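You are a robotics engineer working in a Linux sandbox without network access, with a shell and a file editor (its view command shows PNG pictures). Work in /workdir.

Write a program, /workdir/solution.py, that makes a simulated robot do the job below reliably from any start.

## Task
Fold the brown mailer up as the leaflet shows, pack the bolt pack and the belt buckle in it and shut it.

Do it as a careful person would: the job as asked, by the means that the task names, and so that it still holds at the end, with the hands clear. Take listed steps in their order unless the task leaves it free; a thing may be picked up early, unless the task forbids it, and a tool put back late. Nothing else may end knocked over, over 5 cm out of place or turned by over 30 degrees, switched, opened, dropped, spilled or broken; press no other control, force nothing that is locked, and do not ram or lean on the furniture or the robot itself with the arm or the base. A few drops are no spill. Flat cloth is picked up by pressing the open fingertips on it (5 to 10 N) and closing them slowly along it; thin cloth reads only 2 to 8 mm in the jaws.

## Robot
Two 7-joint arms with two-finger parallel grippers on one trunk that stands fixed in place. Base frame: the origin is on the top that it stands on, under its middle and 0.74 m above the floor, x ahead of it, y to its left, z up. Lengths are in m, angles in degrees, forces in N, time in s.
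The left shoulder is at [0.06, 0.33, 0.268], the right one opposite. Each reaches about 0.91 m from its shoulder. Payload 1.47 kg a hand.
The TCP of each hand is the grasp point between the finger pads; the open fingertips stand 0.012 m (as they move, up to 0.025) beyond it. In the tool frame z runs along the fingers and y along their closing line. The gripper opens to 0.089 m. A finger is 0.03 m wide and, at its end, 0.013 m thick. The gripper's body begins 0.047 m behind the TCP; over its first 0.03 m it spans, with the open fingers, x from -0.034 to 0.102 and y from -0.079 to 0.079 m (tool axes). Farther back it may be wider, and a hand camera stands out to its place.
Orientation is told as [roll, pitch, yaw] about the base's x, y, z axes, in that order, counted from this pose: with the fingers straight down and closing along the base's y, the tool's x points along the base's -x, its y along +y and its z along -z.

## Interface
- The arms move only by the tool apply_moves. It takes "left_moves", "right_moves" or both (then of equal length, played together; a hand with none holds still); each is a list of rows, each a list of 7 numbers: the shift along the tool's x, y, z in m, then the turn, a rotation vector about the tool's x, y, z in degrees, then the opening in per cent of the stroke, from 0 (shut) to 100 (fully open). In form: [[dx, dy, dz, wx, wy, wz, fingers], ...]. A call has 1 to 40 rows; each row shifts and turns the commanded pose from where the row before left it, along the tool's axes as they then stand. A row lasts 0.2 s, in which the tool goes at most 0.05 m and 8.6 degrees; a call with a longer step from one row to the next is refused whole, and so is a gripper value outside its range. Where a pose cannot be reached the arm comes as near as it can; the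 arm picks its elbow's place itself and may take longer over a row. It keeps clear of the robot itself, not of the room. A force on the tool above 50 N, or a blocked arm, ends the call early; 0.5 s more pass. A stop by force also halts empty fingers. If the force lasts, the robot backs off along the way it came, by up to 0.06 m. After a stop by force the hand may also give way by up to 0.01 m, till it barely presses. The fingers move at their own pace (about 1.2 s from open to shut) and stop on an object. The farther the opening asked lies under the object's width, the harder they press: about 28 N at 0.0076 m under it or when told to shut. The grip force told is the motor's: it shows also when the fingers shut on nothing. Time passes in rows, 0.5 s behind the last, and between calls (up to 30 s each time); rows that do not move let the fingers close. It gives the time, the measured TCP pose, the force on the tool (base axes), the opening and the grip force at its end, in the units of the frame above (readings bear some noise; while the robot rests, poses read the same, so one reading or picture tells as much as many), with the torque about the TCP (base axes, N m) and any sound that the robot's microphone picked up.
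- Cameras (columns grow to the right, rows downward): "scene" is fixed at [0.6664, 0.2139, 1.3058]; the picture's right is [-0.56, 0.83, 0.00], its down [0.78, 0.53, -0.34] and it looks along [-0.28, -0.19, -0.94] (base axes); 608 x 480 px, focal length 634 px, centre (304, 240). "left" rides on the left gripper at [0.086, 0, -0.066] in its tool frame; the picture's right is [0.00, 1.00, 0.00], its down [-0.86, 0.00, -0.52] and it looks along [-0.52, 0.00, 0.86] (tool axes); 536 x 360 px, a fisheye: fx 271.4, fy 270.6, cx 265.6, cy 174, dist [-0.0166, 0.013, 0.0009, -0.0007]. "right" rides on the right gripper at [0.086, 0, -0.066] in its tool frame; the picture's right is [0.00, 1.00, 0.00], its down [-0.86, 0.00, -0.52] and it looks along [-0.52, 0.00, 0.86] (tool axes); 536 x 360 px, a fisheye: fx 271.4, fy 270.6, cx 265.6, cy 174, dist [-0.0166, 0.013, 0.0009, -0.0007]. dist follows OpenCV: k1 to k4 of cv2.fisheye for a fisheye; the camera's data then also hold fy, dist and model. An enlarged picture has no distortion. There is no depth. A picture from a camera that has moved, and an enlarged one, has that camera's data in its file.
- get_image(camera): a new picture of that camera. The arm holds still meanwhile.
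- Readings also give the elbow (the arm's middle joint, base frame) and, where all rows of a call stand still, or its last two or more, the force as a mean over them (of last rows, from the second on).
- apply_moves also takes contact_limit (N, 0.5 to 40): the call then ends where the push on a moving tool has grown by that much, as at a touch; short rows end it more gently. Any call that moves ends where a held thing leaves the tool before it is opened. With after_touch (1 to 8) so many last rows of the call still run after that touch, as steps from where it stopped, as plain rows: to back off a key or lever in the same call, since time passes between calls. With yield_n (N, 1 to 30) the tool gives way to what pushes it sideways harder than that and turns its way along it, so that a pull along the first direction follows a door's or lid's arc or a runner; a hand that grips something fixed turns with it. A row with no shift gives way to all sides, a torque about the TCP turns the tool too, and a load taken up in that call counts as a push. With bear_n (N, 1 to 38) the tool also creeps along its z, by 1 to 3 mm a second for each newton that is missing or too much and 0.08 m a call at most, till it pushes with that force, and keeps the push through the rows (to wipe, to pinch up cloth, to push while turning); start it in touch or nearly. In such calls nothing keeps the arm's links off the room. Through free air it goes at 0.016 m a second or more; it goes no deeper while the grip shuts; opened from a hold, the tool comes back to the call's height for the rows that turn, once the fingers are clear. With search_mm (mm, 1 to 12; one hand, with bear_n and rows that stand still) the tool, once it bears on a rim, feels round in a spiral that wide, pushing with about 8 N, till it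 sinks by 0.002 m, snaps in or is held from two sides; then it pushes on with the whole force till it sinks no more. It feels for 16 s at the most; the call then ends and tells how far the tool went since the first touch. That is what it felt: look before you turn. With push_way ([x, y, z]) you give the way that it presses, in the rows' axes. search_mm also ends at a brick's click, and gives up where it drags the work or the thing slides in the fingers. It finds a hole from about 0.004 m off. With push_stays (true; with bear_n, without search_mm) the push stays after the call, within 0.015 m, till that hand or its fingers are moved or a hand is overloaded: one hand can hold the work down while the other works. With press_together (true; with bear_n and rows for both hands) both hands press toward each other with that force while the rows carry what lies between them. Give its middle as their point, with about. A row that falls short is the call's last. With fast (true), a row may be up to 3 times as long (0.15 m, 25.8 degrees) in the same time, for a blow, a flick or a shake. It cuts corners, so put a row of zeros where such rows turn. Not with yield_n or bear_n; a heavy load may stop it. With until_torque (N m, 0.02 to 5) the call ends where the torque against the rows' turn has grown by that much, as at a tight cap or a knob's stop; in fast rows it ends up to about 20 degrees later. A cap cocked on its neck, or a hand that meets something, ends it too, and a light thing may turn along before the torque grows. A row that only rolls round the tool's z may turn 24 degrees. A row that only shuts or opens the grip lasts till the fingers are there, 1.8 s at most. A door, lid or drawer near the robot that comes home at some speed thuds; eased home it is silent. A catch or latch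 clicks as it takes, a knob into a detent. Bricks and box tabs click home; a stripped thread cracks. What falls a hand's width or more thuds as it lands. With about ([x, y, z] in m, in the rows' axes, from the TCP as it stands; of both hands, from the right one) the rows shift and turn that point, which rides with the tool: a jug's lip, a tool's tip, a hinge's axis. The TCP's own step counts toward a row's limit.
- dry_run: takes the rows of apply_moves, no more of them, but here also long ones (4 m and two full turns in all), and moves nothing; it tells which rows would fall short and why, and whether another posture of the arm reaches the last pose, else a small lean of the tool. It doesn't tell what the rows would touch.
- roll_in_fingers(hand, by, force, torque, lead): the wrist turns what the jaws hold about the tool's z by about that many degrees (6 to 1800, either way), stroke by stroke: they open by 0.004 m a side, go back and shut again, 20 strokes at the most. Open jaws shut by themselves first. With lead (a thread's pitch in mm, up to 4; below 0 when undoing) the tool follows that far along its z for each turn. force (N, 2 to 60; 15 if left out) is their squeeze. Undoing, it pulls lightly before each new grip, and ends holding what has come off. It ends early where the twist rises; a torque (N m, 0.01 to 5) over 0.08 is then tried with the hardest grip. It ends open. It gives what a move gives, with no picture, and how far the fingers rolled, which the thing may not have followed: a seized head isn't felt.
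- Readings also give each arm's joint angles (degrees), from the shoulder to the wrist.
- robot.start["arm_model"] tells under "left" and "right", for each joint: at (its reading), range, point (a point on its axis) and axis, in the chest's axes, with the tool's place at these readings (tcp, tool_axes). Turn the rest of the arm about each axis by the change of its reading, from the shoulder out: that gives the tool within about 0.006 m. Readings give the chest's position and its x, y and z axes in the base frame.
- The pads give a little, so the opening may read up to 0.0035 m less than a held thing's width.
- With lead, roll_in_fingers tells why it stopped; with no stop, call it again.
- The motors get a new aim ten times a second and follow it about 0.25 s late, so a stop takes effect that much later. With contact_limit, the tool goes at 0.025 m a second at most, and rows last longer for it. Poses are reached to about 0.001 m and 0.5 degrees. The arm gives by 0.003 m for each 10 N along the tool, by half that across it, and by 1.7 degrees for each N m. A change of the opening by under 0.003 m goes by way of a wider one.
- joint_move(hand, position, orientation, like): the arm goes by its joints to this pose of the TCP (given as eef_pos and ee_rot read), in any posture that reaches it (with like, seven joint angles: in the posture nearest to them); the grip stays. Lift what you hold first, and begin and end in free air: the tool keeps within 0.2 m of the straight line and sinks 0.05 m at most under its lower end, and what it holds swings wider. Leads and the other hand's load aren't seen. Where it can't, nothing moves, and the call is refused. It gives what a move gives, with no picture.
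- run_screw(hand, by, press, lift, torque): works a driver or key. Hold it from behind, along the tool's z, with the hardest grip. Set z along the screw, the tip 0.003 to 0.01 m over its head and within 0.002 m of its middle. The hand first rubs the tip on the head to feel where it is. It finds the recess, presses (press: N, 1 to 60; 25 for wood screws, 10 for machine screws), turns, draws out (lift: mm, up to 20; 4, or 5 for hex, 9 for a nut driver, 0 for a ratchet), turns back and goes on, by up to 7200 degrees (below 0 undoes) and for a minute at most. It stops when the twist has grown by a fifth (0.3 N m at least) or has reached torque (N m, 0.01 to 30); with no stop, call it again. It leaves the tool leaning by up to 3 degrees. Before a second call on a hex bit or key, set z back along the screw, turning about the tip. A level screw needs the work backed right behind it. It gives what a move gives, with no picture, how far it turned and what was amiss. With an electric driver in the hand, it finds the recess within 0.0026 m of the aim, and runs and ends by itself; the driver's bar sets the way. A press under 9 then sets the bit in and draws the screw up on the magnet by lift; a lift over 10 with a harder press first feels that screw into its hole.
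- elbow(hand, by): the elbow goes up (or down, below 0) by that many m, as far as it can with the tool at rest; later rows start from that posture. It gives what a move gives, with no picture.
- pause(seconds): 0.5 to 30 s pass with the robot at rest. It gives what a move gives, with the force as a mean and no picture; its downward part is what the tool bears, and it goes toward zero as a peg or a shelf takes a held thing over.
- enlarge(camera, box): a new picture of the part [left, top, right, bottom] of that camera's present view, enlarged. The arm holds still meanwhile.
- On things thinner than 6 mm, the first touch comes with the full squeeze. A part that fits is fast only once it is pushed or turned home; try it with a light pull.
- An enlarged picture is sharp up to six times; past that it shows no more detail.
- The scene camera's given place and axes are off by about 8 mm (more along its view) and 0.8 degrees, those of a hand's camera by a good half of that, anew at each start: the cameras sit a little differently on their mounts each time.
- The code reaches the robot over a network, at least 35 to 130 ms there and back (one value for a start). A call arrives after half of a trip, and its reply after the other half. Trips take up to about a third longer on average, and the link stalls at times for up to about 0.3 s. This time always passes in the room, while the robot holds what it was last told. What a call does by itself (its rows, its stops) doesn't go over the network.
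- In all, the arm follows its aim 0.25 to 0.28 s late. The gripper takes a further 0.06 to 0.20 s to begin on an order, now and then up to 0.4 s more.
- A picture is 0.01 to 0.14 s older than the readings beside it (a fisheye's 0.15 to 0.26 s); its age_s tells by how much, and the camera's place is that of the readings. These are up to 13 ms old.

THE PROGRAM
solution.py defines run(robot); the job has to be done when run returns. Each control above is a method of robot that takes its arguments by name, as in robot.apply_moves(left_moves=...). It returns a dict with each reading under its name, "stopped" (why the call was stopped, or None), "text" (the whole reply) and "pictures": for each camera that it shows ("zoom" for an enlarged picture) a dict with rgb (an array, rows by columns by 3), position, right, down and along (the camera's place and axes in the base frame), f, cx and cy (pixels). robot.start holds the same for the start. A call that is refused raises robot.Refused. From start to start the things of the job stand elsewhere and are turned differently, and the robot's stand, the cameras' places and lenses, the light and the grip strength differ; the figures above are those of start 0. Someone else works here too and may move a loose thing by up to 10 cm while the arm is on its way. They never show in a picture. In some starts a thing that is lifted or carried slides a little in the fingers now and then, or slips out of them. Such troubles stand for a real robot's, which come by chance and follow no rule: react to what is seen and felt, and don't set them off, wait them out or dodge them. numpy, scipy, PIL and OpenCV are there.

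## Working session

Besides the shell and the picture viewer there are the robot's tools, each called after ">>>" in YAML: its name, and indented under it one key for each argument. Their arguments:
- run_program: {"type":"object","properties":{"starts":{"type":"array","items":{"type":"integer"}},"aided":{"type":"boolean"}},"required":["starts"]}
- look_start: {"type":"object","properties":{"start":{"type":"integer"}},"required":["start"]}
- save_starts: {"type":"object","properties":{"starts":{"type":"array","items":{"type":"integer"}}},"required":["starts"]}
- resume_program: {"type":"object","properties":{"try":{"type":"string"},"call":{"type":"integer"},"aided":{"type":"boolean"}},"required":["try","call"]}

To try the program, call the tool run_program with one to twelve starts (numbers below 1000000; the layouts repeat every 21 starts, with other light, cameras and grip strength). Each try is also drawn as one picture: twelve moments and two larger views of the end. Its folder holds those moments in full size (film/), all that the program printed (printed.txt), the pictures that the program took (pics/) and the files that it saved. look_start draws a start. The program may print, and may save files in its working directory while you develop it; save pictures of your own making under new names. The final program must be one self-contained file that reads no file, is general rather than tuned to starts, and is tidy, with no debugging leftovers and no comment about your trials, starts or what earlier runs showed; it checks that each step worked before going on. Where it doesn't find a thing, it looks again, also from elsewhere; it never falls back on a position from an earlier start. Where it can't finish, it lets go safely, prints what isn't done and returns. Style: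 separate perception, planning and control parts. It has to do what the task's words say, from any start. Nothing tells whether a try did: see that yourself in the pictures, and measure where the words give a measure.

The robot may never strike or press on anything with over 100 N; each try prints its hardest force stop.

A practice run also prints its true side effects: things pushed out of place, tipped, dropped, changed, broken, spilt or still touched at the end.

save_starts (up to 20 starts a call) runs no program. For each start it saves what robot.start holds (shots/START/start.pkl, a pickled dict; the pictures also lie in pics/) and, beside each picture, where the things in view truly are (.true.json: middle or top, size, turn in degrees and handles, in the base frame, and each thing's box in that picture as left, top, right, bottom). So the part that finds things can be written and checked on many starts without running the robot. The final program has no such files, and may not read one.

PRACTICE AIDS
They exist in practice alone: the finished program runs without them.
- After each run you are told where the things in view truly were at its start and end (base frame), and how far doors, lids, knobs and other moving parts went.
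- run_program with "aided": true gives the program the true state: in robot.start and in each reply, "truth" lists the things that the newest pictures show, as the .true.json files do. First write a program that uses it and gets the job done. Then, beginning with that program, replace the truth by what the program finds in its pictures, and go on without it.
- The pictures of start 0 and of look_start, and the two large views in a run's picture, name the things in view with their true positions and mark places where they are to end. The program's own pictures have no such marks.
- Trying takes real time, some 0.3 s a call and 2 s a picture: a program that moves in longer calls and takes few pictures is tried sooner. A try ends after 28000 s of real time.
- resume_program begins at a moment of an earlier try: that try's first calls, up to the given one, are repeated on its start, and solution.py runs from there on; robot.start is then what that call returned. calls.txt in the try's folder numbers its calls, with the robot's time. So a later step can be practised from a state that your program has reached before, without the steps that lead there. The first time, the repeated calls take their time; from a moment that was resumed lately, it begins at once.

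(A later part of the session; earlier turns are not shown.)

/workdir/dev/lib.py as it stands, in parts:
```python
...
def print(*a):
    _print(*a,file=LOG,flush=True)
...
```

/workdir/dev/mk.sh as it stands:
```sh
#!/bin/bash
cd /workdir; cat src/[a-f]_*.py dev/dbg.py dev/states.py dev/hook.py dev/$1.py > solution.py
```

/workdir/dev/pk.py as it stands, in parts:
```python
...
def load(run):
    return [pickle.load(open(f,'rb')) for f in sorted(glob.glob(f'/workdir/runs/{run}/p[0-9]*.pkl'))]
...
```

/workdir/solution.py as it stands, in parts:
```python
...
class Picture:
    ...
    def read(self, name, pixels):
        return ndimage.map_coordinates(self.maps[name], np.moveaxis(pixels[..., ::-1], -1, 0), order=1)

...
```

```bash
cd /workdir; python - <<'E'
import json,glob
for t in json.load(open(sorted(glob.glob('shots/0/pics/*scene*.true.json'))[0]))['things']:
    if 'wing' in t['name'] or 'tuck' in t['name'] or t['name'] in('brown mailer','bolt pack'): print(t)
E
sed -n '/^def wing_bend_stroke/,/^def item_grip/p' src/d_strokes.py | head -50; sed -n '/STEP 16/,$p' runs/055_start43/log.txt | cut -c1-170 | grep -v "fit p"; ls runs/055_start43
```

```text
{'name': 'brown mailer', 'centre': [0.248, 0.014, 0.002], 'size': [0.186, 0.113, 0.003], 'yaw': 83.0, 'tilt': 0, 'foot_top_z': [0.0, 0.003], 'box': [296, 199, 395, 288]}
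{'name': 'bolt pack', 'centre': [0.282, -0.283, 0.009], 'size': [0.07, 0.045, 0.017], 'yaw': -139.0, 'tilt': 0, 'foot_top_z': [0.0, 0.017], 'box': [224, 168, 239, 199]}
def wing_bend_stroke(box, wall, lid):
    """Pinches the wing and bends it up."""
    def pinch(angle, width=0.):
        return box.hand(*on_wing(wall, lid, angle, .028), slant(lid), width)
    return dict(approach=[pinch(0, .06).backed(.08), pinch(0, .06)],
                fold=[pinch(a) for a in range(0, 81, 10)],
                ease=[pinch(60), pinch(45)],
                leave=[pinch(45, .03), pinch(45, .03).backed(.06)])


def wing_squeeze_stroke(box, wall, lid, lower):
    """Sweeps the wing over with one finger and squeezes it against the lid, so that it stays folded.

    With `lower`, the same grip then tips the lid forwards."""
    def sweep(angle):
        tip = on_wing(wall, lid, angle, .04)[0] + .003 * on_wing(wall, lid, angle - 90, 0)[1]
        return box.hand(tip - .03 * slant(lid + 90), U, slant(lid), .052)

    def squeeze(rise, width=0.):
        tip = on_lid(.05, wall, rise, .066) + (.003 + .1 * width) * slant(rise + 90)
        return box.hand(tip, U + .3 * lower * slant(rise), slant(rise), width)
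    rest = 125 if lower else lid
    return dict(approach=[sweep(15).backed(.05), sweep(15)],
                sweep=[sweep(a) for a in range(30, 141, 10)],
                squeeze=[squeeze(lid, .052), squeeze(lid)],
                lower=[squeeze(a) for a in np.linspace(lid, 148, 11) if lower],
                leave=[squeeze(136)] * lower + [squeeze(rest), squeeze(rest, .04), squeeze(rest, .04).backed(.1)])


def item_grip(item, frame, level, lean, way):
STEP 16 folding the second wing t860 
  t862 r prepare park<take_hold [-100   37  122  124  -31   79   34]
  t869 l _predicting<go_to  F[1 0 1] w0.0502 M0.262,-0.070,-61  
  t869 l prepare take_hold<fold_wing [ -19  -33   80  137 -129  -35  -35]
  t873 l _predicting<reach  F[0 0 0] w0.0502 M0.262,-0.070,-61  
  t875 l _predicting<take_hold  F[-1 -1  1] w0.0030 pack[0.279, -0.092, 0.013]y-153t1 buckle[0.25, -0.043, 0.015]y-148t1 M0.260,-0.072,-61 tilt1 fw=88 
  t875 l _predicting<take_hold  F[ 0 -1 -1] w0.0030 pack[0.283, -0.09, 0.012]y-153t1 buckle[0.254, -0.041, 0.015]y-148t1 M0.263,-0.070,-61 tilt1  
  t878 r prepare pictures<find_mailer [-102   46  147  141  -16   73  137]
 SEEN p47 [  0.264   -0.0686 -61.3465] err [ 1.   1.4 -0.3] fw=89/89 bw=85/85 l=-33/? tf=59/? rfe=90/90 rbe=90/? row=90/90 rwt=90/92 riw=90/88 lfe=90/90 lbe=90/90 low=90/
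  t890 r _predicting<go_to  F[0 0 0] w0.0603 M0.263,-0.070,-61 tilt1  
  t890 r prepare fold_wing<f [  -7   47   -7  101   56  114 -119]
  t892 r _predicting<pinch  F[-1  0  0] w0.0603 M0.263,-0.070,-61 tilt1  
  t894 r _predicting<pinch  F[0 0 0] w0.0032 pack[0.282, -0.09, 0.012]y-153t1 M0.263,-0.070,-61 tilt1  
  t898 r _predicting<fold_wing  F[ 2  1 -4] w0.0028 pack[0.282, -0.091, 0.014]y-153t0 buckle[0.254, -0.042, 0.016]y-149t0 M0.263,-0.071,-62 rlw=80 
  t900 r _predicting<fold_wing  F[-1  1 -3] w0.0028 pack[0.283, -0.091, 0.013]y-153t0 buckle[0.254, -0.042, 0.015]y-148t0 M0.263,-0.071,-61 rlw=45 
  t902 r _predicting<fold_wing  F[0 0 1] w0.0301 pack[0.282, -0.09, 0.012]y-153t1 buckle[0.253, -0.041, 0.015]y-148t1 M0.263,-0.070,-61 tilt1 rlw=38 
  t907 r _predicting<go_to  F[0 0 0] w0.0519 buckle[0.254, -0.041, 0.015]y-148t1 M0.263,-0.071,-61 tilt1  
  t907 r prepare fold_wing<f [ 117  -83 -114  105    5   80  -78]
  t909 r _predicting<fold_wing  F[ 0 -1  0] w0.0519 M0.263,-0.070,-61 tilt1  
  t912 r _predicting<fold_wing  F[ 1 -1  2] w0.0519 pack[0.283, -0.089, 0.012]y-152t1 buckle[0.253, -0.04, 0.014]y-147t1 M0.263,-0.069,-60 tilt1 rlw=138 
  t914 r _predicting<fold_wing  F[-2 -1  0] w0.0081 pack[0.282, -0.09, 0.012]y-153t1 buckle[0.253, -0.041, 0.015]y-148t1 M0.262,-0.070,-61 tilt1 l=-34 rlw=172 
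  t915 l _predicting<let_go  F[ 0  0 -2] w0.0026 buckle[0.253, -0.041, 0.014]y-148t0 M0.263,-0.070,-61 fw=87 
  t917 l _predicting<let_go  F[0 0 0] w0.0558 M0.262,-0.070,-61  
  t918 l _predicting<let_go  F[0 1 0] w0.0558 M0.262,-0.070,-61  
  t923 l prepare park<let_go [-63 -27  49 126  21  74 -23]
  t928 r _predicting<fold_wing  F[0 0 4] w0.0081 pack[0.284, -0.087, 0.012]y-154t0 buckle[0.256, -0.038, 0.014]y-149t0 M0.265,-0.067,-62 l=62 
  t942 r _predicting<fold_wing  F[0 0 0] w0.0394 pack[0.283, -0.088, 0.012]y-154t0 buckle[0.255, -0.039, 0.014]y-149t0 M0.264,-0.067,-62 l=32 rlw=104 
  t944 r prepare pictures<find_mailer [ 101  -62  -68  127  -24   83 -141]
 SEEN p48 [  0.2628  -0.0672 -61.4556] err [-1.2 -0.2  0.5] fw=90/87 bw=85/86 l=33/32 tf=61/60 rfe=90/90 rbe=90/90 row=90/90 rwt=90/91 riw=90/88 rlw=103/104 lfe=90/? lbe=
STEP 17 shutting the lid t945 
  t957 l _predicting<go_to  F[0 1 0] w0.0701 M0.264,-0.067,-62  
  t957 l prepare shut<f [ 0 51 26 97 32 87 36]
  t959 l _predicting<shut  F[0 0 0] w0.0701 pack[0.279, -0.09, 0.012]y-153t0 buckle[0.251, -0.04, 0.014]y-149t0 M0.260,-0.070,-62  
  t964 r _predicting<go_to  F[0 0 0] w0.0847 M0.260,-0.070,-62  
  t964 r prepare shut<f [156 -42 -95 106 -20  99 -46]
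  t965 r _predicting<shut  F[1 1 0] w0.0847 M0.260,-0.070,-62  
  t971 r _predicting<shut  F[-1  1  2] w0.0628 pack[0.28, -0.089, 0.012]y-153t0 buckle[0.252, -0.04, 0.014]y-149t0 M0.260,-0.069,-62 l=70 tf=105 
  t973 r _predicting<shut  F[0 0 2] w0.0656 M0.261,-0.069,-61 l=92 tf=87 
  t975 r _predicting<shut  F[1 0 0] w0.0656 M0.261,-0.069,-61  
  t977 l _predicting<shut  F[0 0 0] w0.0701 M0.261,-0.069,-61  
  t984 l prepare park<shut [-54 -28  52 126  23  74 -12]
  t987 r prepare pictures<find_mailer [ 113  -87  -63  125  -41   96 -124]
 SEEN p49 [  0.2603  -0.0686 -60.9849] err [-0.7  0.4  0. ] fw=90/87 bw=89/86 l=89/92 tf=92/87 rfe=90/90 rbe=90/90 row=90/90 rwt=90/91 riw=90/88 rlw=90/103 lfe=90/? lbe=9
  t990 r prepare park<shut [ 105  -69  -60  121  -56  103 -124]
calls.txt
film
film.png
log.txt
p01.pkl
p02.pkl
p03.pkl
p04.pkl
p05.pkl
p06.pkl
p07.pkl
p08.pkl
p09.pkl
p10.pkl
p11.pkl
p12.pkl
p13.pkl
p14.pkl
p15.pkl
p16.pkl
p17.pkl
p18.pkl
p19.pkl
p20.pkl
p21.pkl
p22.pkl
p23.pkl
p24.pkl
p25.pkl
p26.pkl
p27.pkl
p28.pkl
p29.pkl
p30.pkl
p31.pkl
p32.pkl
p33.pkl
p34.pkl
p35.pkl
p36.pkl
p37.pkl
p38.pkl
p39.pkl
p40.pkl
p41.pkl
p42.pkl
p43.pkl
p44.pkl
p45.pkl
p46.pkl
p47.pkl
p48.pkl
p49.pkl
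pics
printed.txt
s00_0.pkl
s01_25.pkl
s02_77.pkl
s03_150.pkl
s04_212.pkl
s05_294.pkl
s06_318.pkl
s07_368.pkl
s08_401.pkl
s09_435.pkl
s10_508.pkl
s11_550.pkl
s12_577.pkl
s13_621.pkl
s14_657.pkl
s15_760.pkl
s16_859.pkl
s17_945.pkl
solution.py
```

```bash
cd /workdir; export OMP_NUM_THREADS=1 OPENBLAS_NUM_THREADS=1; timeout 570 python dev/t19.py "[1,3,11,18]" | cut -c1-330; dev/mk.sh e0; python -c "import ast;ast.parse(open('solution.py').read())"
```

```text
1 t=702 cpu=90 gap=0.009 -picturr0 -picturr0 -picturr0 -picturr0 -dragr0 drag 0.125 drag 0 shift 0 (0.06, -0.02) take_hold:l=10 take_hold:l=13 PICK l -20 1 spot PICK l 0 1 box PICK r -20 1 spot PICK r 0 1 box The mailer is folded, packed and shut.
3 t=671 cpu=83 gap=0.009 drag:r=12 drag -0.125 shift 0 (0.06, -0.02) take_hold:l=10 take_hold:l=13 PICK r 0 1 box SHOVE r PICK r 0 1 box The mailer is folded, packed and shut.
11 t=720 cpu=70 gap=0.018 drag -0.125 shift 0 (0.06, -0.02) prepare_past:l=10 SHOVE l PICK r -20 1 spot PICK l 0 1 box PICK r 0 1 spot PICK r 0 1 box The mailer is folded, packed and shut.
18 t=731 cpu=111 gap=0.006 -picturr0 -picturr0 -picturr0 -picturr0 drag 0 shift 0 (0.06, -0.02) prepare_past:l=15 PICK l 0 1 spot PICK l 0 1 box prepare_past:l=6 SHOVE l PICK l 0 1 spot PICK r 0 1 box The mailer is folded, packed and shut.
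```

>>> run_program:
  starts: [63,64,66,69,70,74,75,77,79,80,81,83]
  aided: true

```text
start 63: the program ran to its end; ended at 891 s after 414 calls; force stops 0; side effects: none; picture: runs/062_start63/film.png
truly, at the start (base frame, m): brown mailer middle [0.248, 0.014, 0.002], turned 83.0 degrees; bolt pack middle [0.282, -0.283, 0.009], turned -139.0 degrees; brown mailer inside top [0.244, 0.014, 0.003], turned 83.0 degrees; belt buckle middle [0.248, 0.325, 0.011], turned 23.0 degrees; brown mailer left front ear middle [0.32, -0.111, 0.002], turned to -0.0 degrees (shut 90.0, open 0.0); brown mailer right front ear middle [0.347, 0.118, 0.002], turned to -0.0 degrees (shut 90.0, open 0.0); brown mailer right inner wall middle [0.27, 0.207, 0.002], turned to 0.0 degrees (shut 90.0, open 0.0); brown mailer right wall top middle [0.266, 0.172, 0.002], turned to 0.0 degrees (shut 90.0, open 0.0); brown mailer right outer wall middle [0.262, 0.138, 0.002], turned to -0.0 degrees (shut 90.0, open 0.0); brown mailer left inner wall middle [0.225, -0.179, 0.002], turned to 0.0 degrees (shut 90.0, open 0.0); brown mailer left wall top middle [0.229, -0.145, 0.002], turned to 0.0 degrees (shut 90.0, open 0.0); brown mailer front wall middle [0.335, 0.003, 0.002], turned to 0.0 degrees (shut 90.0, open 0.0); brown mailer left outer wall middle [0.233, -0.11, 0.002], turned to -0.0 degrees (shut 90.0, open 0.0); brown mailer right back ear middle [0.175, 0.138, 0.002], turned to 0.0 degrees (shut 90.0, open 0.0); memory key middle [0.28, -0.469, 0.014], turned 82.0 degrees; brown mailer left back ear middle [0.148, -0.09, 0.002], turned to 0.0 degrees (shut 90.0, open 0.0)
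truly, at the end (base frame, m): brown mailer middle [0.291, -0.05, 0.002], turned -62.0 degrees; bolt pack middle [0.309, -0.07, 0.012], turned -155.0 degrees; belt buckle middle [0.281, -0.021, 0.014], turned -152.0 degrees; memory key middle [0.28, -0.469, 0.014], turned 82.0 degrees; brown mailer right wall top middle [0.334, -0.129, 0.064], turned to 91.9 degrees (shut 90.0, open 0.0); brown mailer right outer wall middle [0.335, -0.132, 0.033], turned to 89.5 degrees (shut 90.0, open 0.0); memory key middle [0.28, -0.527, 0.014], turned 86.0 degrees; brown mailer right inner wall middle [0.332, -0.126, 0.033], turned to 87.4 degrees (shut 90.0, open 0.0); brown mailer right lid wing middle [0.331, -0.116, 0.045], turned to 103.3 degrees (shut 90.0, open 0.0); switch slider middle [0.205, -0.469, 0.017], turned 102.0 degrees; brown mailer left back ear middle [0.277, 0.045, 0.033], turned to 89.5 degrees (shut 90.0, open 0.0); memory key middle [0.28, -0.585, 0.014], turned 90.0 degrees; brown mailer left wall top middle [0.248, 0.029, 0.065], turned to 90.7 degrees (shut 90.0, open 0.0); switch slider middle [0.205, -0.527, 0.017], turned 96.0 degrees; brown mailer left lid wing middle [0.258, 0.019, 0.045], turned to 102.8 degrees (shut 90.0, open 0.0); brown mailer left outer wall middle [0.246, 0.032, 0.033], turned to 89.5 degrees (shut 90.0, open 0.0)
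truly, parts that move: brown mailer left front ear turns from 90 (shut) to 0 (open) degrees: -0 at the start, -0 to 154 on the way, 89.5 at the end; brown mailer right front ear turns from 90 (shut) to 0 (open) degrees: -0 at the start, -0 to 152.5 on the way, 89.5 at the end; brown mailer right inner wall turns from 90 (shut) to 0 (open) degrees: 0 at the start, 0 to 109.9 on the way, 87.4 at the end; brown mailer right wall top turns from 90 (shut) to 0 (open) degrees: 0 at the start, 0 to 99.8 on the way, 91.9 at the end; brown mailer right outer wall turns from 90 (shut) to 0 (open) degrees: -0 at the start, -0 to 90.4 on the way, 89.5 at the end; brown mailer left inner wall turns from 90 (shut) to 0 (open) degrees: 0 at the start, 0 to 109.8 on the way, 88.6 at the end; brown mailer left wall top turns from 90 (shut) to 0 (open) degrees: 0 at the start, 0 to 98.4 on the way, 90.7 at the end; brown mailer front wall turns from 90 (shut) to 0 (open) degrees: 0 at the start, -2.2 to 129.6 on the way, 86.9 at the end
The mailer is folded, packed and shut.

start 64: the program ran to its end; ended at 1192 s after 555 calls; force stops 0; side effects: none; picture: runs/062_start64/film.png
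truly, at the start (base frame, m): brown mailer middle [0.176, -0.11, 0.002], turned 68.0 degrees; bolt pack middle [0.2, -0.4, 0.009], turned -128.0 degrees; brown mailer inside top [0.172, -0.108, 0.003], turned 68.0 degrees; belt buckle middle [0.044, 0.187, 0.011], turned 123.0 degrees; brown mailer right front ear middle [0.299, -0.035, 0.002], turned to -0.0 degrees (shut 90.0, open 0.0); push rivet middle [0.01, -0.677, 0.017], turned -90.0 degrees; heater key middle [0.085, -0.685, 0.014], turned 78.0 degrees; push rivet middle [0.01, -0.633, 0.017], turned -90.0 degrees; brown mailer front wall middle [0.258, -0.142, 0.002], turned to 0.0 degrees (shut 90.0, open 0.0); brown mailer right wall top middle [0.235, 0.039, 0.002], turned to 0.0 degrees (shut 90.0, open 0.0); brown mailer right outer wall middle [0.222, 0.006, 0.002], turned to -0.0 degrees (shut 90.0, open 0.0); switch slider middle [0.155, -0.685, 0.017], turned 90.0 degrees; fan key middle [0.085, -0.627, 0.014], turned 74.0 degrees; brown mailer right inner wall middle [0.248, 0.071, 0.002], turned to 0.0 degrees (shut 90.0, open 0.0); rivet block middle [0.01, -0.655, 0.009], turned 90.0 degrees; switch slider middle [0.155, -0.627, 0.017], turned 96.0 degrees
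truly, at the end (base frame, m): brown mailer middle [0.258, -0.071, 0.002], turned -59.0 degrees; bolt pack middle [0.279, -0.09, 0.012], turned -153.0 degrees; belt buckle middle [0.248, -0.042, 0.014], turned -148.0 degrees; brown mailer right wall top middle [0.305, -0.149, 0.064], turned to 91.4 degrees (shut 90.0, open 0.0); brown mailer right lid wing middle [0.303, -0.134, 0.042], turned to 103.3 degrees (shut 90.0, open 0.0); brown mailer right outer wall middle [0.306, -0.152, 0.033], turned to 89.5 degrees (shut 90.0, open 0.0); brown mailer right inner wall middle [0.303, -0.146, 0.033], turned to 88.0 degrees (shut 90.0, open 0.0); brown mailer lid middle [0.264, -0.068, 0.065], turned to 94.0 degrees (shut 90.0, open 0.0); brown mailer tuck flap middle [0.215, -0.098, 0.038], turned to 84.7 degrees (shut 90.0, open 0.0); brown mailer front wall middle [0.208, -0.101, 0.033], turned to 86.9 degrees (shut 90.0, open 0.0); brown mailer back wall middle [0.309, -0.041, 0.033], turned to 85.4 degrees (shut 90.0, open 0.0); brown mailer left wall top middle [0.212, 0.006, 0.064], turned to 92.6 degrees (shut 90.0, open 0.0); brown mailer left lid wing middle [0.224, -0.002, 0.042], turned to 102.8 degrees (shut 90.0, open 0.0); brown mailer left inner wall middle [0.214, 0.003, 0.033], turned to 86.8 degrees (shut 90.0, open 0.0); brown mailer left front ear middle [0.184, -0.011, 0.033], turned to 89.5 degrees (shut 90.0, open 0.0); brown mailer left outer wall middle [0.21, 0.009, 0.033], turned to 89.5 degrees (shut 90.0, open 0.0)
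truly, parts that move: brown mailer right front ear turns from 90 (shut) to 0 (open) degrees: -0 at the start, -0 to 151.4 on the way, 89.5 at the end; brown mailer front wall turns from 90 (shut) to 0 (open) degrees: 0 at the start, 0 to 129.9 on the way, 86.9 at the end; brown mailer right wall top turns from 90 (shut) to 0 (open) degrees: 0 at the start, 0 to 99.1 on the way, 91.4 at the end; brown mailer right outer wall turns from 90 (shut) to 0 (open) degrees: -0 at the start, -0 to 90.4 on the way, 89.5 at the end; brown mailer right inner wall turns from 90 (shut) to 0 (open) degrees: 0 at the start, 0 to 109.7 on the way, 88 at the end; brown mailer right back ear turns from 90 (shut) to 0 (open) degrees: 0 at the start, -25.4 to 149.6 on the way, 89.5 at the end; brown mailer left front ear turns from 90 (shut) to 0 (open) degrees: -0 at the start, -0 to 155.3 on the way, 89.5 at the end; brown mailer back wall turns from 90 (shut) to 0 (open) degrees: -0 at the start, -0.5 to 146.9 on the way, 85.4 at the end
Trouble in shutting the lid: the tuck panel stands at 74 degrees
Trouble in shutting the lid: the tuck panel stands at 74 degrees
Trouble in shutting the lid: the tuck panel stands at 74 degrees
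Trouble in shutting the lid: the tuck panel stands at 74 degrees
Not done: shutting the lid.

start 66: the program ran to its end; ended at 1212 s after 522 calls; force stops 0; side effects: none; picture: runs/062_start66/film.png
truly, at the start (base frame, m): brown mailer middle [0.167, -0.101, 0.002], turned 119.0 degrees; bolt pack middle [0.244, -0.44, 0.009], turned -138.0 degrees; brown mailer inside top [0.163, -0.103, 0.003], turned 119.0 degrees; belt buckle middle [0.114, 0.23, 0.011], turned 22.0 degrees; push rivet middle [0.01, -0.677, 0.017], turned -90.0 degrees; heater key middle [0.085, -0.685, 0.014], turned 78.0 degrees; push rivet middle [0.01, -0.633, 0.017], turned -90.0 degrees; switch slider middle [0.155, -0.685, 0.017], turned 90.0 degrees; fan key middle [0.085, -0.627, 0.014], turned 74.0 degrees; rivet block middle [0.01, -0.655, 0.009], turned 90.0 degrees; switch slider middle [0.155, -0.627, 0.017], turned 96.0 degrees; memory key middle [0.23, -0.685, 0.014], turned 90.0 degrees; relay middle [0.085, -0.57, 0.008], turned 90.0 degrees; circuit board middle [0.0, -0.9, 0.021], turned 90.0 degrees; switch slider middle [0.155, -0.569, 0.017], turned 102.0 degrees; brown mailer left front ear middle [0.299, -0.16, 0.002], turned to -0.0 degrees (shut 90.0, open 0.0)
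truly, at the end (base frame, m): brown mailer middle [0.257, -0.07, 0.002], turned -62.0 degrees; bolt pack middle [0.276, -0.09, 0.012], turned -155.0 degrees; brown mailer inside top [0.26, -0.068, 0.003], turned -62.0 degrees; belt buckle middle [0.248, -0.04, 0.014], turned -150.0 degrees; brown mailer right wall top middle [0.3, -0.15, 0.065], turned to 84.3 degrees (shut 90.0, open 0.0); brown mailer right outer wall middle [0.301, -0.153, 0.033], turned to 89.5 degrees (shut 90.0, open 0.0); brown mailer right lid wing middle [0.298, -0.135, 0.044], turned to 103.3 degrees (shut 90.0, open 0.0); brown mailer right inner wall middle [0.298, -0.146, 0.034], turned to 95.0 degrees (shut 90.0, open 0.0); brown mailer lid middle [0.262, -0.067, 0.066], turned to 92.3 degrees (shut 90.0, open 0.0); brown mailer back wall middle [0.309, -0.042, 0.033], turned to 85.7 degrees (shut 90.0, open 0.0); brown mailer tuck flap middle [0.212, -0.094, 0.04], turned to 86.3 degrees (shut 90.0, open 0.0); brown mailer front wall middle [0.206, -0.098, 0.033], turned to 87.3 degrees (shut 90.0, open 0.0); brown mailer left back ear middle [0.244, 0.025, 0.033], turned to 89.5 degrees (shut 90.0, open 0.0); brown mailer left wall top middle [0.214, 0.009, 0.064], turned to 91.8 degrees (shut 90.0, open 0.0); brown mailer left lid wing middle [0.225, 0.0, 0.044], turned to 102.8 degrees (shut 90.0, open 0.0); brown mailer left outer wall middle [0.213, 0.012, 0.033], turned to 89.5 degrees (shut 90.0, open 0.0)
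truly, parts that move: brown mailer left front ear turns from 90 (shut) to 0 (open) degrees: -0 at the start, -0 to 153.9 on the way, 89.5 at the end; brown mailer left wall top turns from 90 (shut) to 0 (open) degrees: 0 at the start, -1.5 to 97.9 on the way, 91.8 at the end; brown mailer left inner wall turns from 90 (shut) to 0 (open) degrees: 0 at the start, -1.5 to 110.1 on the way, 87.6 at the end; brown mailer left outer wall turns from 90 (shut) to 0 (open) degrees: -0 at the start, -0.1 to 90.5 on the way, 89.5 at the end; brown mailer left back ear turns from 90 (shut) to 0 (open) degrees: 0 at the start, -20.2 to 147.4 on the way, 89.5 at the end; brown mailer front wall turns from 90 (shut) to 0 (open) degrees: 0 at the start, -1.7 to 129.3 on the way, 87.3 at the end; brown mailer back wall turns from 90 (shut) to 0 (open) degrees: -0 at the start, -0.6 to 145 on the way, 85.7 at the end; brown mailer left lid wing turns from 90 (shut) to 0 (open) degrees: 0 at the start, -3.5 to 172 on the way, 102.8 at the end
The mailer is folded, packed and shut.

start 69: the program ran to its end; ended at 1261 s after 573 calls; force stops 0; side effects: none; picture: runs/062_start69/film.png
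truly, at the start (base frame, m): brown mailer middle [0.163, -0.116, 0.002], turned 119.0 degrees; bolt pack middle [0.2, -0.388, 0.009], turned 145.0 degrees; brown mailer inside top [0.16, -0.118, 0.003], turned 119.0 degrees; belt buckle middle [0.121, 0.217, 0.011], turned -165.0 degrees; push rivet middle [0.01, -0.677, 0.017], turned -90.0 degrees; heater key middle [0.085, -0.685, 0.014], turned 78.0 degrees; push rivet middle [0.01, -0.633, 0.017], turned -90.0 degrees; switch slider middle [0.155, -0.685, 0.017], turned 90.0 degrees; fan key middle [0.085, -0.627, 0.014], turned 74.0 degrees; rivet block middle [0.01, -0.655, 0.009], turned 90.0 degrees; brown mailer left front ear middle [0.295, -0.175, 0.002], turned to -0.0 degrees (shut 90.0, open 0.0); switch slider middle [0.155, -0.627, 0.017], turned 96.0 degrees; brown mailer front wall middle [0.24, -0.074, 0.002], turned to 0.0 degrees (shut 90.0, open 0.0); memory key middle [0.23, -0.685, 0.014], turned 90.0 degrees; relay middle [0.085, -0.57, 0.008], turned 90.0 degrees; circuit board middle [0.0, -0.9, 0.021], turned 90.0 degrees
truly, at the end (base frame, m): brown mailer middle [0.256, -0.072, 0.002], turned -60.0 degrees; bolt pack middle [0.277, -0.091, 0.012], turned -153.0 degrees; belt buckle middle [0.246, -0.045, 0.014], turned -150.0 degrees; brown mailer right wall top middle [0.3, -0.151, 0.064], turned to 91.2 degrees (shut 90.0, open 0.0); brown mailer right outer wall middle [0.302, -0.154, 0.033], turned to 89.5 degrees (shut 90.0, open 0.0); brown mailer right lid wing middle [0.298, -0.136, 0.044], turned to 103.3 degrees (shut 90.0, open 0.0); brown mailer right inner wall middle [0.298, -0.147, 0.033], turned to 88.1 degrees (shut 90.0, open 0.0); memory key middle [0.23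, -0.569, 0.014], turned 82.0 degrees; brown mailer lid middle [0.261, -0.069, 0.067], turned to 91.5 degrees (shut 90.0, open 0.0); brown mailer left back ear middle [0.241, 0.023, 0.033], turned to 89.5 degrees (shut 90.0, open 0.0); brown mailer left wall top middle [0.211, 0.006, 0.064], turned to 92.2 degrees (shut 90.0, open 0.0); brown mailer back wall middle [0.307, -0.043, 0.033], turned to 85.7 degrees (shut 90.0, open 0.0); brown mailer tuck flap middle [0.211, -0.097, 0.042], turned to 87.0 degrees (shut 90.0, open 0.0); brown mailer left lid wing middle [0.222, -0.003, 0.044], turned to 102.8 degrees (shut 90.0, open 0.0); brown mailer front wall middle [0.205, -0.101, 0.033], turned to 87.7 degrees (shut 90.0, open 0.0); memory key middle [0.23, -0.627, 0.014], turned 86.0 degrees
truly, parts that move: brown mailer left front ear turns from 90 (shut) to 0 (open) degrees: -0 at the start, -0 to 155 on the way, 89.5 at the end; brown mailer front wall turns from 90 (shut) to 0 (open) degrees: 0 at the start, -2.3 to 129.1 on the way, 87.7 at the end; brown mailer left wall top turns from 90 (shut) to 0 (open) degrees: 0 at the start, -1.4 to 98.7 on the way, 92.2 at the end; brown mailer left outer wall turns from 90 (shut) to 0 (open) degrees: -0 at the start, -0.3 to 90.5 on the way, 89.5 at the end; brown mailer left inner wall turns from 90 (shut) to 0 (open) degrees: 0 at the start, -1.5 to 109.8 on the way, 87.2 at the end; brown mailer left back ear turns from 90 (shut) to 0 (open) degrees: 0 at the start, -14.2 to 147.5 on the way, 89.5 at the end; brown mailer back wall turns from 90 (shut) to 0 (open) degrees: -0 at the start, -0.7 to 148.9 on the way, 85.7 at the end; brown mailer right front ear turns from 90 (shut) to 0 (open) degrees: -0 at the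 start, -0 to 150.6 on the way, 89.5 at the end
Trouble in packing the belt buckle: the right arm did not get through: stopped in row 9 (right hand): the held thing left the tool; the commanded pose is now the measured one
The mailer is folded, packed and shut.

start 70: the program ran to its end; ended at 1113 s after 506 calls; force stops 0; side effects: none; picture: runs/062_start70/film.png
truly, at the start (base frame, m): brown mailer middle [0.201, -0.053, 0.002], turned 63.0 degrees; bolt pack middle [0.26, -0.307, 0.009], turned -1.0 degrees; brown mailer inside top [0.197, -0.051, 0.003], turned 63.0 degrees; belt buckle middle [0.184, 0.317, 0.011], turned -91.0 degrees; brown mailer right front ear middle [0.331, 0.01, 0.002], turned to -0.0 degrees (shut 90.0, open 0.0); brown mailer right inner wall middle [0.29, 0.12, 0.002], turned to 0.0 degrees (shut 90.0, open 0.0); brown mailer right wall top middle [0.274, 0.09, 0.002], turned to 0.0 degrees (shut 90.0, open 0.0); brown mailer right outer wall middle [0.258, 0.059, 0.002], turned to -0.0 degrees (shut 90.0, open 0.0); brown mailer front wall middle [0.279, -0.093, 0.002], turned to 0.0 degrees (shut 90.0, open 0.0); brown mailer left front ear middle [0.225, -0.195, 0.002], turned to -0.0 degrees (shut 90.0, open 0.0); brown mailer right back ear middle [0.176, 0.089, 0.002], turned to 0.0 degrees (shut 90.0, open 0.0); brown mailer left outer wall middle [0.144, -0.164, 0.002], turned to -0.0 degrees (shut 90.0, open 0.0); brown mailer left wall top middle [0.128, -0.195, 0.002], turned to 0.0 degrees (shut 90.0, open 0.0); brown mailer left inner wall middle [0.112, -0.225, 0.002], turned to 0.0 degrees (shut 90.0, open 0.0); memory key middle [0.28, -0.519, 0.014], turned 82.0 degrees; brown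 mailer back wall middle [0.122, -0.012, 0.002], turned to -0.0 degrees (shut 90.0, open 0.0)
truly, at the end (base frame, m): brown mailer middle [0.281, -0.075, 0.002], turned -61.0 degrees; bolt pack middle [0.299, -0.095, 0.012], turned -152.0 degrees; brown mailer inside top [0.284, -0.073, 0.003], turned -61.0 degrees; belt buckle middle [0.272, -0.044, 0.014], turned -151.0 degrees; brown mailer right wall top middle [0.324, -0.154, 0.064], turned to 91.6 degrees (shut 90.0, open 0.0); brown mailer right front ear middle [0.295, -0.17, 0.033], turned to 89.5 degrees (shut 90.0, open 0.0); brown mailer right lid wing middle [0.322, -0.14, 0.042], turned to 103.2 degrees (shut 90.0, open 0.0); brown mailer right outer wall middle [0.326, -0.157, 0.033], turned to 89.5 degrees (shut 90.0, open 0.0); brown mailer right inner wall middle [0.323, -0.151, 0.033], turned to 87.8 degrees (shut 90.0, open 0.0); brown mailer right back ear middle [0.353, -0.138, 0.033], turned to 89.5 degrees (shut 90.0, open 0.0); brown mailer lid middle [0.286, -0.072, 0.065], turned to 93.0 degrees (shut 90.0, open 0.0); brown mailer tuck flap middle [0.236, -0.1, 0.037], turned to 85.8 degrees (shut 90.0, open 0.0); brown mailer front wall middle [0.23, -0.103, 0.033], turned to 86.4 degrees (shut 90.0, open 0.0); brown mailer back wall middle [0.332, -0.047, 0.033], turned to 86.6 degrees (shut 90.0, open 0.0); brown mailer left wall top middle [0.238, 0.004, 0.064], turned to 92.2 degrees (shut 90.0, open 0.0); brown mailer left lid wing middle [0.248, -0.005, 0.042], turned to 102.8 degrees (shut 90.0, open 0.0)
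truly, parts that move: brown mailer right front ear turns from 90 (shut) to 0 (open) degrees: -0 at the start, -0 to 154 on the way, 89.5 at the end; brown mailer right inner wall turns from 90 (shut) to 0 (open) degrees: 0 at the start, 0 to 109.5 on the way, 87.8 at the end; brown mailer right wall top turns from 90 (shut) to 0 (open) degrees: 0 at the start, 0 to 99.2 on the way, 91.6 at the end; brown mailer right outer wall turns from 90 (shut) to 0 (open) degrees: -0 at the start, -0 to 90.5 on the way, 89.5 at the end; brown mailer front wall turns from 90 (shut) to 0 (open) degrees: 0 at the start, 0 to 128.2 on the way, 86.4 at the end; brown mailer left front ear turns from 90 (shut) to 0 (open) degrees: -0 at the start, -0 to 154.1 on the way, 89.5 at the end; brown mailer right back ear turns from 90 (shut) to 0 (open) degrees: 0 at the start, -27.8 to 149 on the way, 89.5 at the end; brown mailer left outer wall turns from 90 (shut) to 0 (open) degrees: -0 at the start, -1 to 90.5 on the way, 89.5 at the end
Trouble in shutting the lid: the tuck panel stands at 75 degrees
Trouble in shutting the lid: the tuck panel stands at 75 degrees
Trouble in shutting the lid: the tuck panel stands at 74 degrees
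Trouble in shutting the lid: the tuck panel stands at 74 degrees
Not done: shutting the lid.

start 74: the program ran to its end; ended at 1001 s after 457 calls; force stops 0; side effects: none; picture: runs/062_start74/film.png
truly, at the start (base frame, m): brown mailer middle [0.238, 0.043, 0.002], turned 63.0 degrees; bolt pack middle [0.139, -0.243, 0.009], turned 129.0 degrees; brown mailer inside top [0.234, 0.045, 0.003], turned 63.0 degrees; belt buckle middle [0.179, 0.375, 0.011], turned -35.0 degrees; brown mailer front wall middle [0.316, 0.003, 0.002], turned to 0.0 degrees (shut 90.0, open 0.0); brown mailer left front ear middle [0.262, -0.099, 0.002], turned to -0.0 degrees (shut 90.0, open 0.0); brown mailer right inner wall middle [0.326, 0.216, 0.002], turned to 0.0 degrees (shut 90.0, open 0.0); brown mailer right front ear middle [0.367, 0.106, 0.002], turned to -0.0 degrees (shut 90.0, open 0.0); brown mailer right wall top middle [0.311, 0.185, 0.002], turned to 0.0 degrees (shut 90.0, open 0.0); brown mailer right outer wall middle [0.295, 0.154, 0.002], turned to -0.0 degrees (shut 90.0, open 0.0); brown mailer left outer wall middle [0.181, -0.068, 0.002], turned to -0.0 degrees (shut 90.0, open 0.0); brown mailer left wall top middle [0.165, -0.099, 0.002], turned to 0.0 degrees (shut 90.0, open 0.0); brown mailer right back ear middle [0.213, 0.185, 0.002], turned to 0.0 degrees (shut 90.0, open 0.0); brown mailer left inner wall middle [0.149, -0.13, 0.002], turned to 0.0 degrees (shut 90.0, open 0.0); brown mailer right lid wing middle [0.13, 0.217, 0.002], turned to 0.0 degrees (shut 90.0, open 0.0); memory key middle [0.28, -0.419, 0.014], turned 82.0 degrees
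truly, at the end (base frame, m): brown mailer middle [0.29, -0.067, 0.002], turned -62.0 degrees; bolt pack middle [0.31, -0.086, 0.012], turned -152.0 degrees; belt buckle middle [0.281, -0.037, 0.014], turned -151.0 degrees; memory key middle [0.28, -0.419, 0.014], turned 82.0 degrees; brown mailer right wall top middle [0.333, -0.146, 0.064], turned to 91.2 degrees (shut 90.0, open 0.0); memory key middle [0.28, -0.477, 0.014], turned 86.0 degrees; brown mailer right outer wall middle [0.334, -0.149, 0.033], turned to 89.5 degrees (shut 90.0, open 0.0); brown mailer right back ear middle [0.362, -0.13, 0.034], turned to 89.5 degrees (shut 90.0, open 0.0); brown mailer right lid wing middle [0.331, -0.132, 0.044], turned to 103.3 degrees (shut 90.0, open 0.0); brown mailer right inner wall middle [0.331, -0.143, 0.033], turned to 88.1 degrees (shut 90.0, open 0.0); memory key middle [0.28, -0.535, 0.014], turned 90.0 degrees; switch slider middle [0.205, -0.419, 0.017], turned 102.0 degrees; switch slider middle [0.205, -0.477, 0.017], turned 96.0 degrees; brown mailer left back ear middle [0.277, 0.029, 0.034], turned to 89.5 degrees (shut 90.0, open 0.0); brown mailer lid middle [0.296, -0.064, 0.067], turned to 91.7 degrees (shut 90.0, open 0.0); brown mailer left wall top middle [0.247, 0.013, 0.065], turned to 89.8 degrees (shut 90.0, open 0.0)
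truly, parts that move: brown mailer front wall turns from 90 (shut) to 0 (open) degrees: 0 at the start, -0.1 to 129.5 on the way, 86.8 at the end; brown mailer left front ear turns from 90 (shut) to 0 (open) degrees: -0 at the start, -0 to 154.7 on the way, 89.5 at the end; brown mailer right inner wall turns from 90 (shut) to 0 (open) degrees: 0 at the start, 0 to 109.5 on the way, 88.1 at the end; brown mailer right front ear turns from 90 (shut) to 0 (open) degrees: -0 at the start, -0 to 153.4 on the way, 89.5 at the end; brown mailer right wall top turns from 90 (shut) to 0 (open) degrees: 0 at the start, 0 to 99.2 on the way, 91.2 at the end; brown mailer right outer wall turns from 90 (shut) to 0 (open) degrees: -0 at the start, -0 to 90.4 on the way, 89.5 at the end; brown mailer left outer wall turns from 90 (shut) to 0 (open) degrees: -0 at the start, -1.5 to 90.5 on the way, 89.5 at the end; brown mailer left wall top turns from 90 (shut) to 0 (open) degrees: 0 at the start, 0 to 98.5 on the way, 89.8 at the end
The mailer is folded, packed and shut.

start 75: the program ran to its end; ended at 1111 s after 518 calls; force stops 0; side effects: none; picture: runs/062_start75/film.png
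truly, at the start (base frame, m): brown mailer middle [0.198, 0.073, 0.002], turned 95.0 degrees; bolt pack middle [0.123, -0.202, 0.009], turned 47.0 degrees; brown mailer inside top [0.194, 0.072, 0.003], turned 95.0 degrees; belt buckle middle [0.222, 0.397, 0.011], turned 142.0 degrees; safety goggles middle [-0.04, 0.75, 0.328], turned 90.0 degrees; brown mailer left front ear middle [0.294, -0.035, 0.002], turned to -0.0 degrees (shut 90.0, open 0.0); brown mailer front wall middle [0.286, 0.08, 0.002], turned to 0.0 degrees (shut 90.0, open 0.0); brown mailer left outer wall middle [0.209, -0.052, 0.002], turned to -0.0 degrees (shut 90.0, open 0.0); brown mailer left wall top middle [0.212, -0.087, 0.002], turned to 0.0 degrees (shut 90.0, open 0.0); brown mailer right front ear middle [0.275, 0.194, 0.002], turned to -0.0 degrees (shut 90.0, open 0.0); brown mailer left inner wall middle [0.214, -0.121, 0.002], turned to 0.0 degrees (shut 90.0, open 0.0); brown mailer right outer wall middle [0.188, 0.197, 0.002], turned to -0.0 degrees (shut 90.0, open 0.0); brown mailer left back ear middle [0.121, -0.049, 0.002], turned to 0.0 degrees (shut 90.0, open 0.0); brown mailer back wall middle [0.11, 0.065, 0.002], turned to -0.0 degrees (shut 90.0, open 0.0); brown mailer right wall top middle [0.185, 0.232, 0.002], turned to 0.0 degrees (shut 90.0, open 0.0); brown mailer right inner wall middle [0.182, 0.266, 0.002], turned to 0.0 degrees (shut 90.0, open 0.0)
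truly, at the end (base frame, m): brown mailer middle [0.289, -0.068, 0.002], turned -62.0 degrees; bolt pack middle [0.307, -0.09, 0.012], turned -154.0 degrees; belt buckle middle [0.28, -0.039, 0.014], turned -151.0 degrees; memory key middle [0.28, -0.419, 0.014], turned 82.0 degrees; brown mailer right wall top middle [0.331, -0.148, 0.065], turned to 87.7 degrees (shut 90.0, open 0.0); memory key middle [0.28, -0.477, 0.014], turned 86.0 degrees; brown mailer right outer wall middle [0.333, -0.151, 0.033], turned to 89.5 degrees (shut 90.0, open 0.0); brown mailer right inner wall middle [0.329, -0.144, 0.034], turned to 91.7 degrees (shut 90.0, open 0.0); brown mailer right lid wing middle [0.328, -0.134, 0.044], turned to 103.3 degrees (shut 90.0, open 0.0); memory key middle [0.28, -0.535, 0.014], turned 90.0 degrees; switch slider middle [0.205, -0.419, 0.017], turned 102.0 degrees; switch slider middle [0.205, -0.477, 0.017], turned 96.0 degrees; brown mailer left back ear middle [0.276, 0.027, 0.033], turned to 89.5 degrees (shut 90.0, open 0.0); brown mailer lid middle [0.293, -0.066, 0.067], turned to 91.0 degrees (shut 90.0, open 0.0); brown mailer left wall top middle [0.247, 0.012, 0.064], turned to 92.2 degrees (shut 90.0, open 0.0); brown mailer left lid wing middle [0.257, 0.002, 0.044], turned to 102.8 degrees (shut 90.0, open 0.0)
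truly, parts that move: brown mailer left front ear turns from 90 (shut) to 0 (open) degrees: -0 at the start, -0 to 150.1 on the way, 89.5 at the end; brown mailer front wall turns from 90 (shut) to 0 (open) degrees: 0 at the start, -1.6 to 130.1 on the way, 86.9 at the end; brown mailer left outer wall turns from 90 (shut) to 0 (open) degrees: -0 at the start, -0.5 to 90.4 on the way, 89.5 at the end; brown mailer left wall top turns from 90 (shut) to 0 (open) degrees: 0 at the start, 0 to 98.8 on the way, 92.2 at the end; brown mailer right front ear turns from 90 (shut) to 0 (open) degrees: -0 at the start, -0 to 154.3 on the way, 89.5 at the end; brown mailer left inner wall turns from 90 (shut) to 0 (open) degrees: 0 at the start, 0 to 109.9 on the way, 87.1 at the end; brown mailer right outer wall turns from 90 (shut) to 0 (open) degrees: -0 at the start, -0 to 90.5 on the way, 89.5 at the end; brown mailer left back ear turns from 90 (shut) to 0 (open) degrees: 0 at the start, -8.5 to 148.4 on the way, 89.5 at the end
The mailer is folded, packed and shut.

start 77: the program ran to its end; ended at 982 s after 463 calls; force stops 0; side effects: none; picture: runs/062_start77/film.png
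truly, at the start (base frame, m): brown mailer middle [0.216, 0.062, 0.002], turned 71.0 degrees; bolt pack middle [0.129, -0.211, 0.009], turned -74.0 degrees; brown mailer inside top [0.213, 0.063, 0.003], turned 71.0 degrees; belt buckle middle [0.263, 0.376, 0.011], turned 87.0 degrees; ear defenders middle [-0.04, 1.05, 0.332], turned 90.0 degrees; safety goggles middle [-0.04, 0.75, 0.328], turned 90.0 degrees; brown mailer front wall middle [0.299, 0.033, 0.002], turned to 0.0 degrees (shut 90.0, open 0.0); brown mailer left front ear middle [0.261, -0.075, 0.002], turned to -0.0 degrees (shut 90.0, open 0.0); brown mailer right front ear middle [0.336, 0.142, 0.002], turned to -0.0 degrees (shut 90.0, open 0.0)
truly, at the end (base frame, m): brown mailer middle [0.293, -0.069, 0.002], turned -60.0 degrees; bolt pack middle [0.313, -0.089, 0.012], turned -152.0 degrees; belt buckle middle [0.285, -0.042, 0.014], turned -150.0 degrees; memory key middle [0.28, -0.419, 0.014], turned 82.0 degrees; brown mailer right wall top middle [0.338, -0.147, 0.064], turned to 91.1 degrees (shut 90.0, open 0.0); memory key middle [0.28, -0.477, 0.014], turned 86.0 degrees; brown mailer right outer wall middle [0.34, -0.15, 0.033], turned to 89.5 degrees (shut 90.0, open 0.0); brown mailer right inner wall middle [0.336, -0.144, 0.033], turned to 88.2 degrees (shut 90.0, open 0.0); brown mailer right lid wing middle [0.335, -0.134, 0.042], turned to 103.3 degrees (shut 90.0, open 0.0); memory key middle [0.28, -0.535, 0.014], turned 90.0 degrees; switch slider middle [0.205, -0.419, 0.017], turned 102.0 degrees; switch slider middle [0.205, -0.477, 0.017], turned 96.0 degrees; brown mailer left back ear middle [0.277, 0.026, 0.033], turned to 89.5 degrees (shut 90.0, open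 0.0); brown mailer lid middle [0.297, -0.067, 0.065], turned to 92.6 degrees (shut 90.0, open 0.0); brown mailer left wall top middle [0.249, 0.009, 0.065], turned to 90.9 degrees (shut 90.0, open 0.0); switch slider middle [0.205, -0.535, 0.017], turned 90.0 degrees
truly, parts that move: brown mailer front wall turns from 90 (shut) to 0 (open) degrees: 0 at the start, -2.7 to 129.7 on the way, 87.5 at the end; brown mailer left front ear turns from 90 (shut) to 0 (open) degrees: -0 at the start, -0 to 150.3 on the way, 89.5 at the end; brown mailer right front ear turns from 90 (shut) to 0 (open) degrees: -0 at the start, -0 to 153 on the way, 89.5 at the end; brown mailer left outer wall turns from 90 (shut) to 0 (open) degrees: -0 at the start, -0.1 to 90.4 on the way, 89.5 at the end; brown mailer left wall top turns from 90 (shut) to 0 (open) degrees: 0 at the start, 0 to 98 on the way, 90.9 at the end; brown mailer left inner wall turns from 90 (shut) to 0 (open) degrees: 0 at the start, 0 to 109.5 on the way, 88.4 at the end; brown mailer left back ear turns from 90 (shut) to 0 (open) degrees: 0 at the start, -8.8 to 146.7 on the way, 89.5 at the end; brown mailer back wall turns from 90 (shut) to 0 (open) degrees: -0 at the start, -0.7 to 145.6 on the way, 87.1 at the end
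The mailer is folded, packed and shut.

start 79: the program ran to its end; ended at 1059 s after 511 calls; force stops 1, the hardest at 50 N; side effects: none; picture: runs/062_start79/film.png
truly, at the start (base frame, m): brown mailer middle [0.212, 0.074, 0.002], turned 106.0 degrees; bolt pack middle [0.29, -0.337, 0.009], turned 127.0 degrees; brown mailer inside top [0.208, 0.073, 0.003], turned 106.0 degrees; belt buckle middle [0.251, 0.412, 0.011], turned -76.0 degrees; safety goggles middle [-0.04, 0.7, 0.328], turned 90.0 degrees; brown mailer left front ear middle [0.327, -0.012, 0.002], turned to -0.0 degrees (shut 90.0, open 0.0); ear defenders middle [-0.04, 1.0, 0.332], turned 90.0 degrees; brown mailer left inner wall middle [0.265, -0.112, 0.002], turned to 0.0 degrees (shut 90.0, open 0.0); brown mailer left wall top middle [0.256, -0.08, 0.002], turned to 0.0 degrees (shut 90.0, open 0.0); brown mailer left outer wall middle [0.246, -0.046, 0.002], turned to -0.0 degrees (shut 90.0, open 0.0); brown mailer front wall middle [0.296, 0.098, 0.002], turned to 0.0 degrees (shut 90.0, open 0.0); brown mailer left back ear middle [0.16, -0.06, 0.002], turned to 0.0 degrees (shut 90.0, open 0.0); brown mailer back wall middle [0.127, 0.05, 0.002], turned to -0.0 degrees (shut 90.0, open 0.0); brown mailer left lid wing middle [0.073, -0.075, 0.002], turned to 0.0 degrees (shut 90.0, open 0.0); brown mailer right front ear middle [0.263, 0.209, 0.002], turned to -0.0 degrees (shut 90.0, open 0.0)
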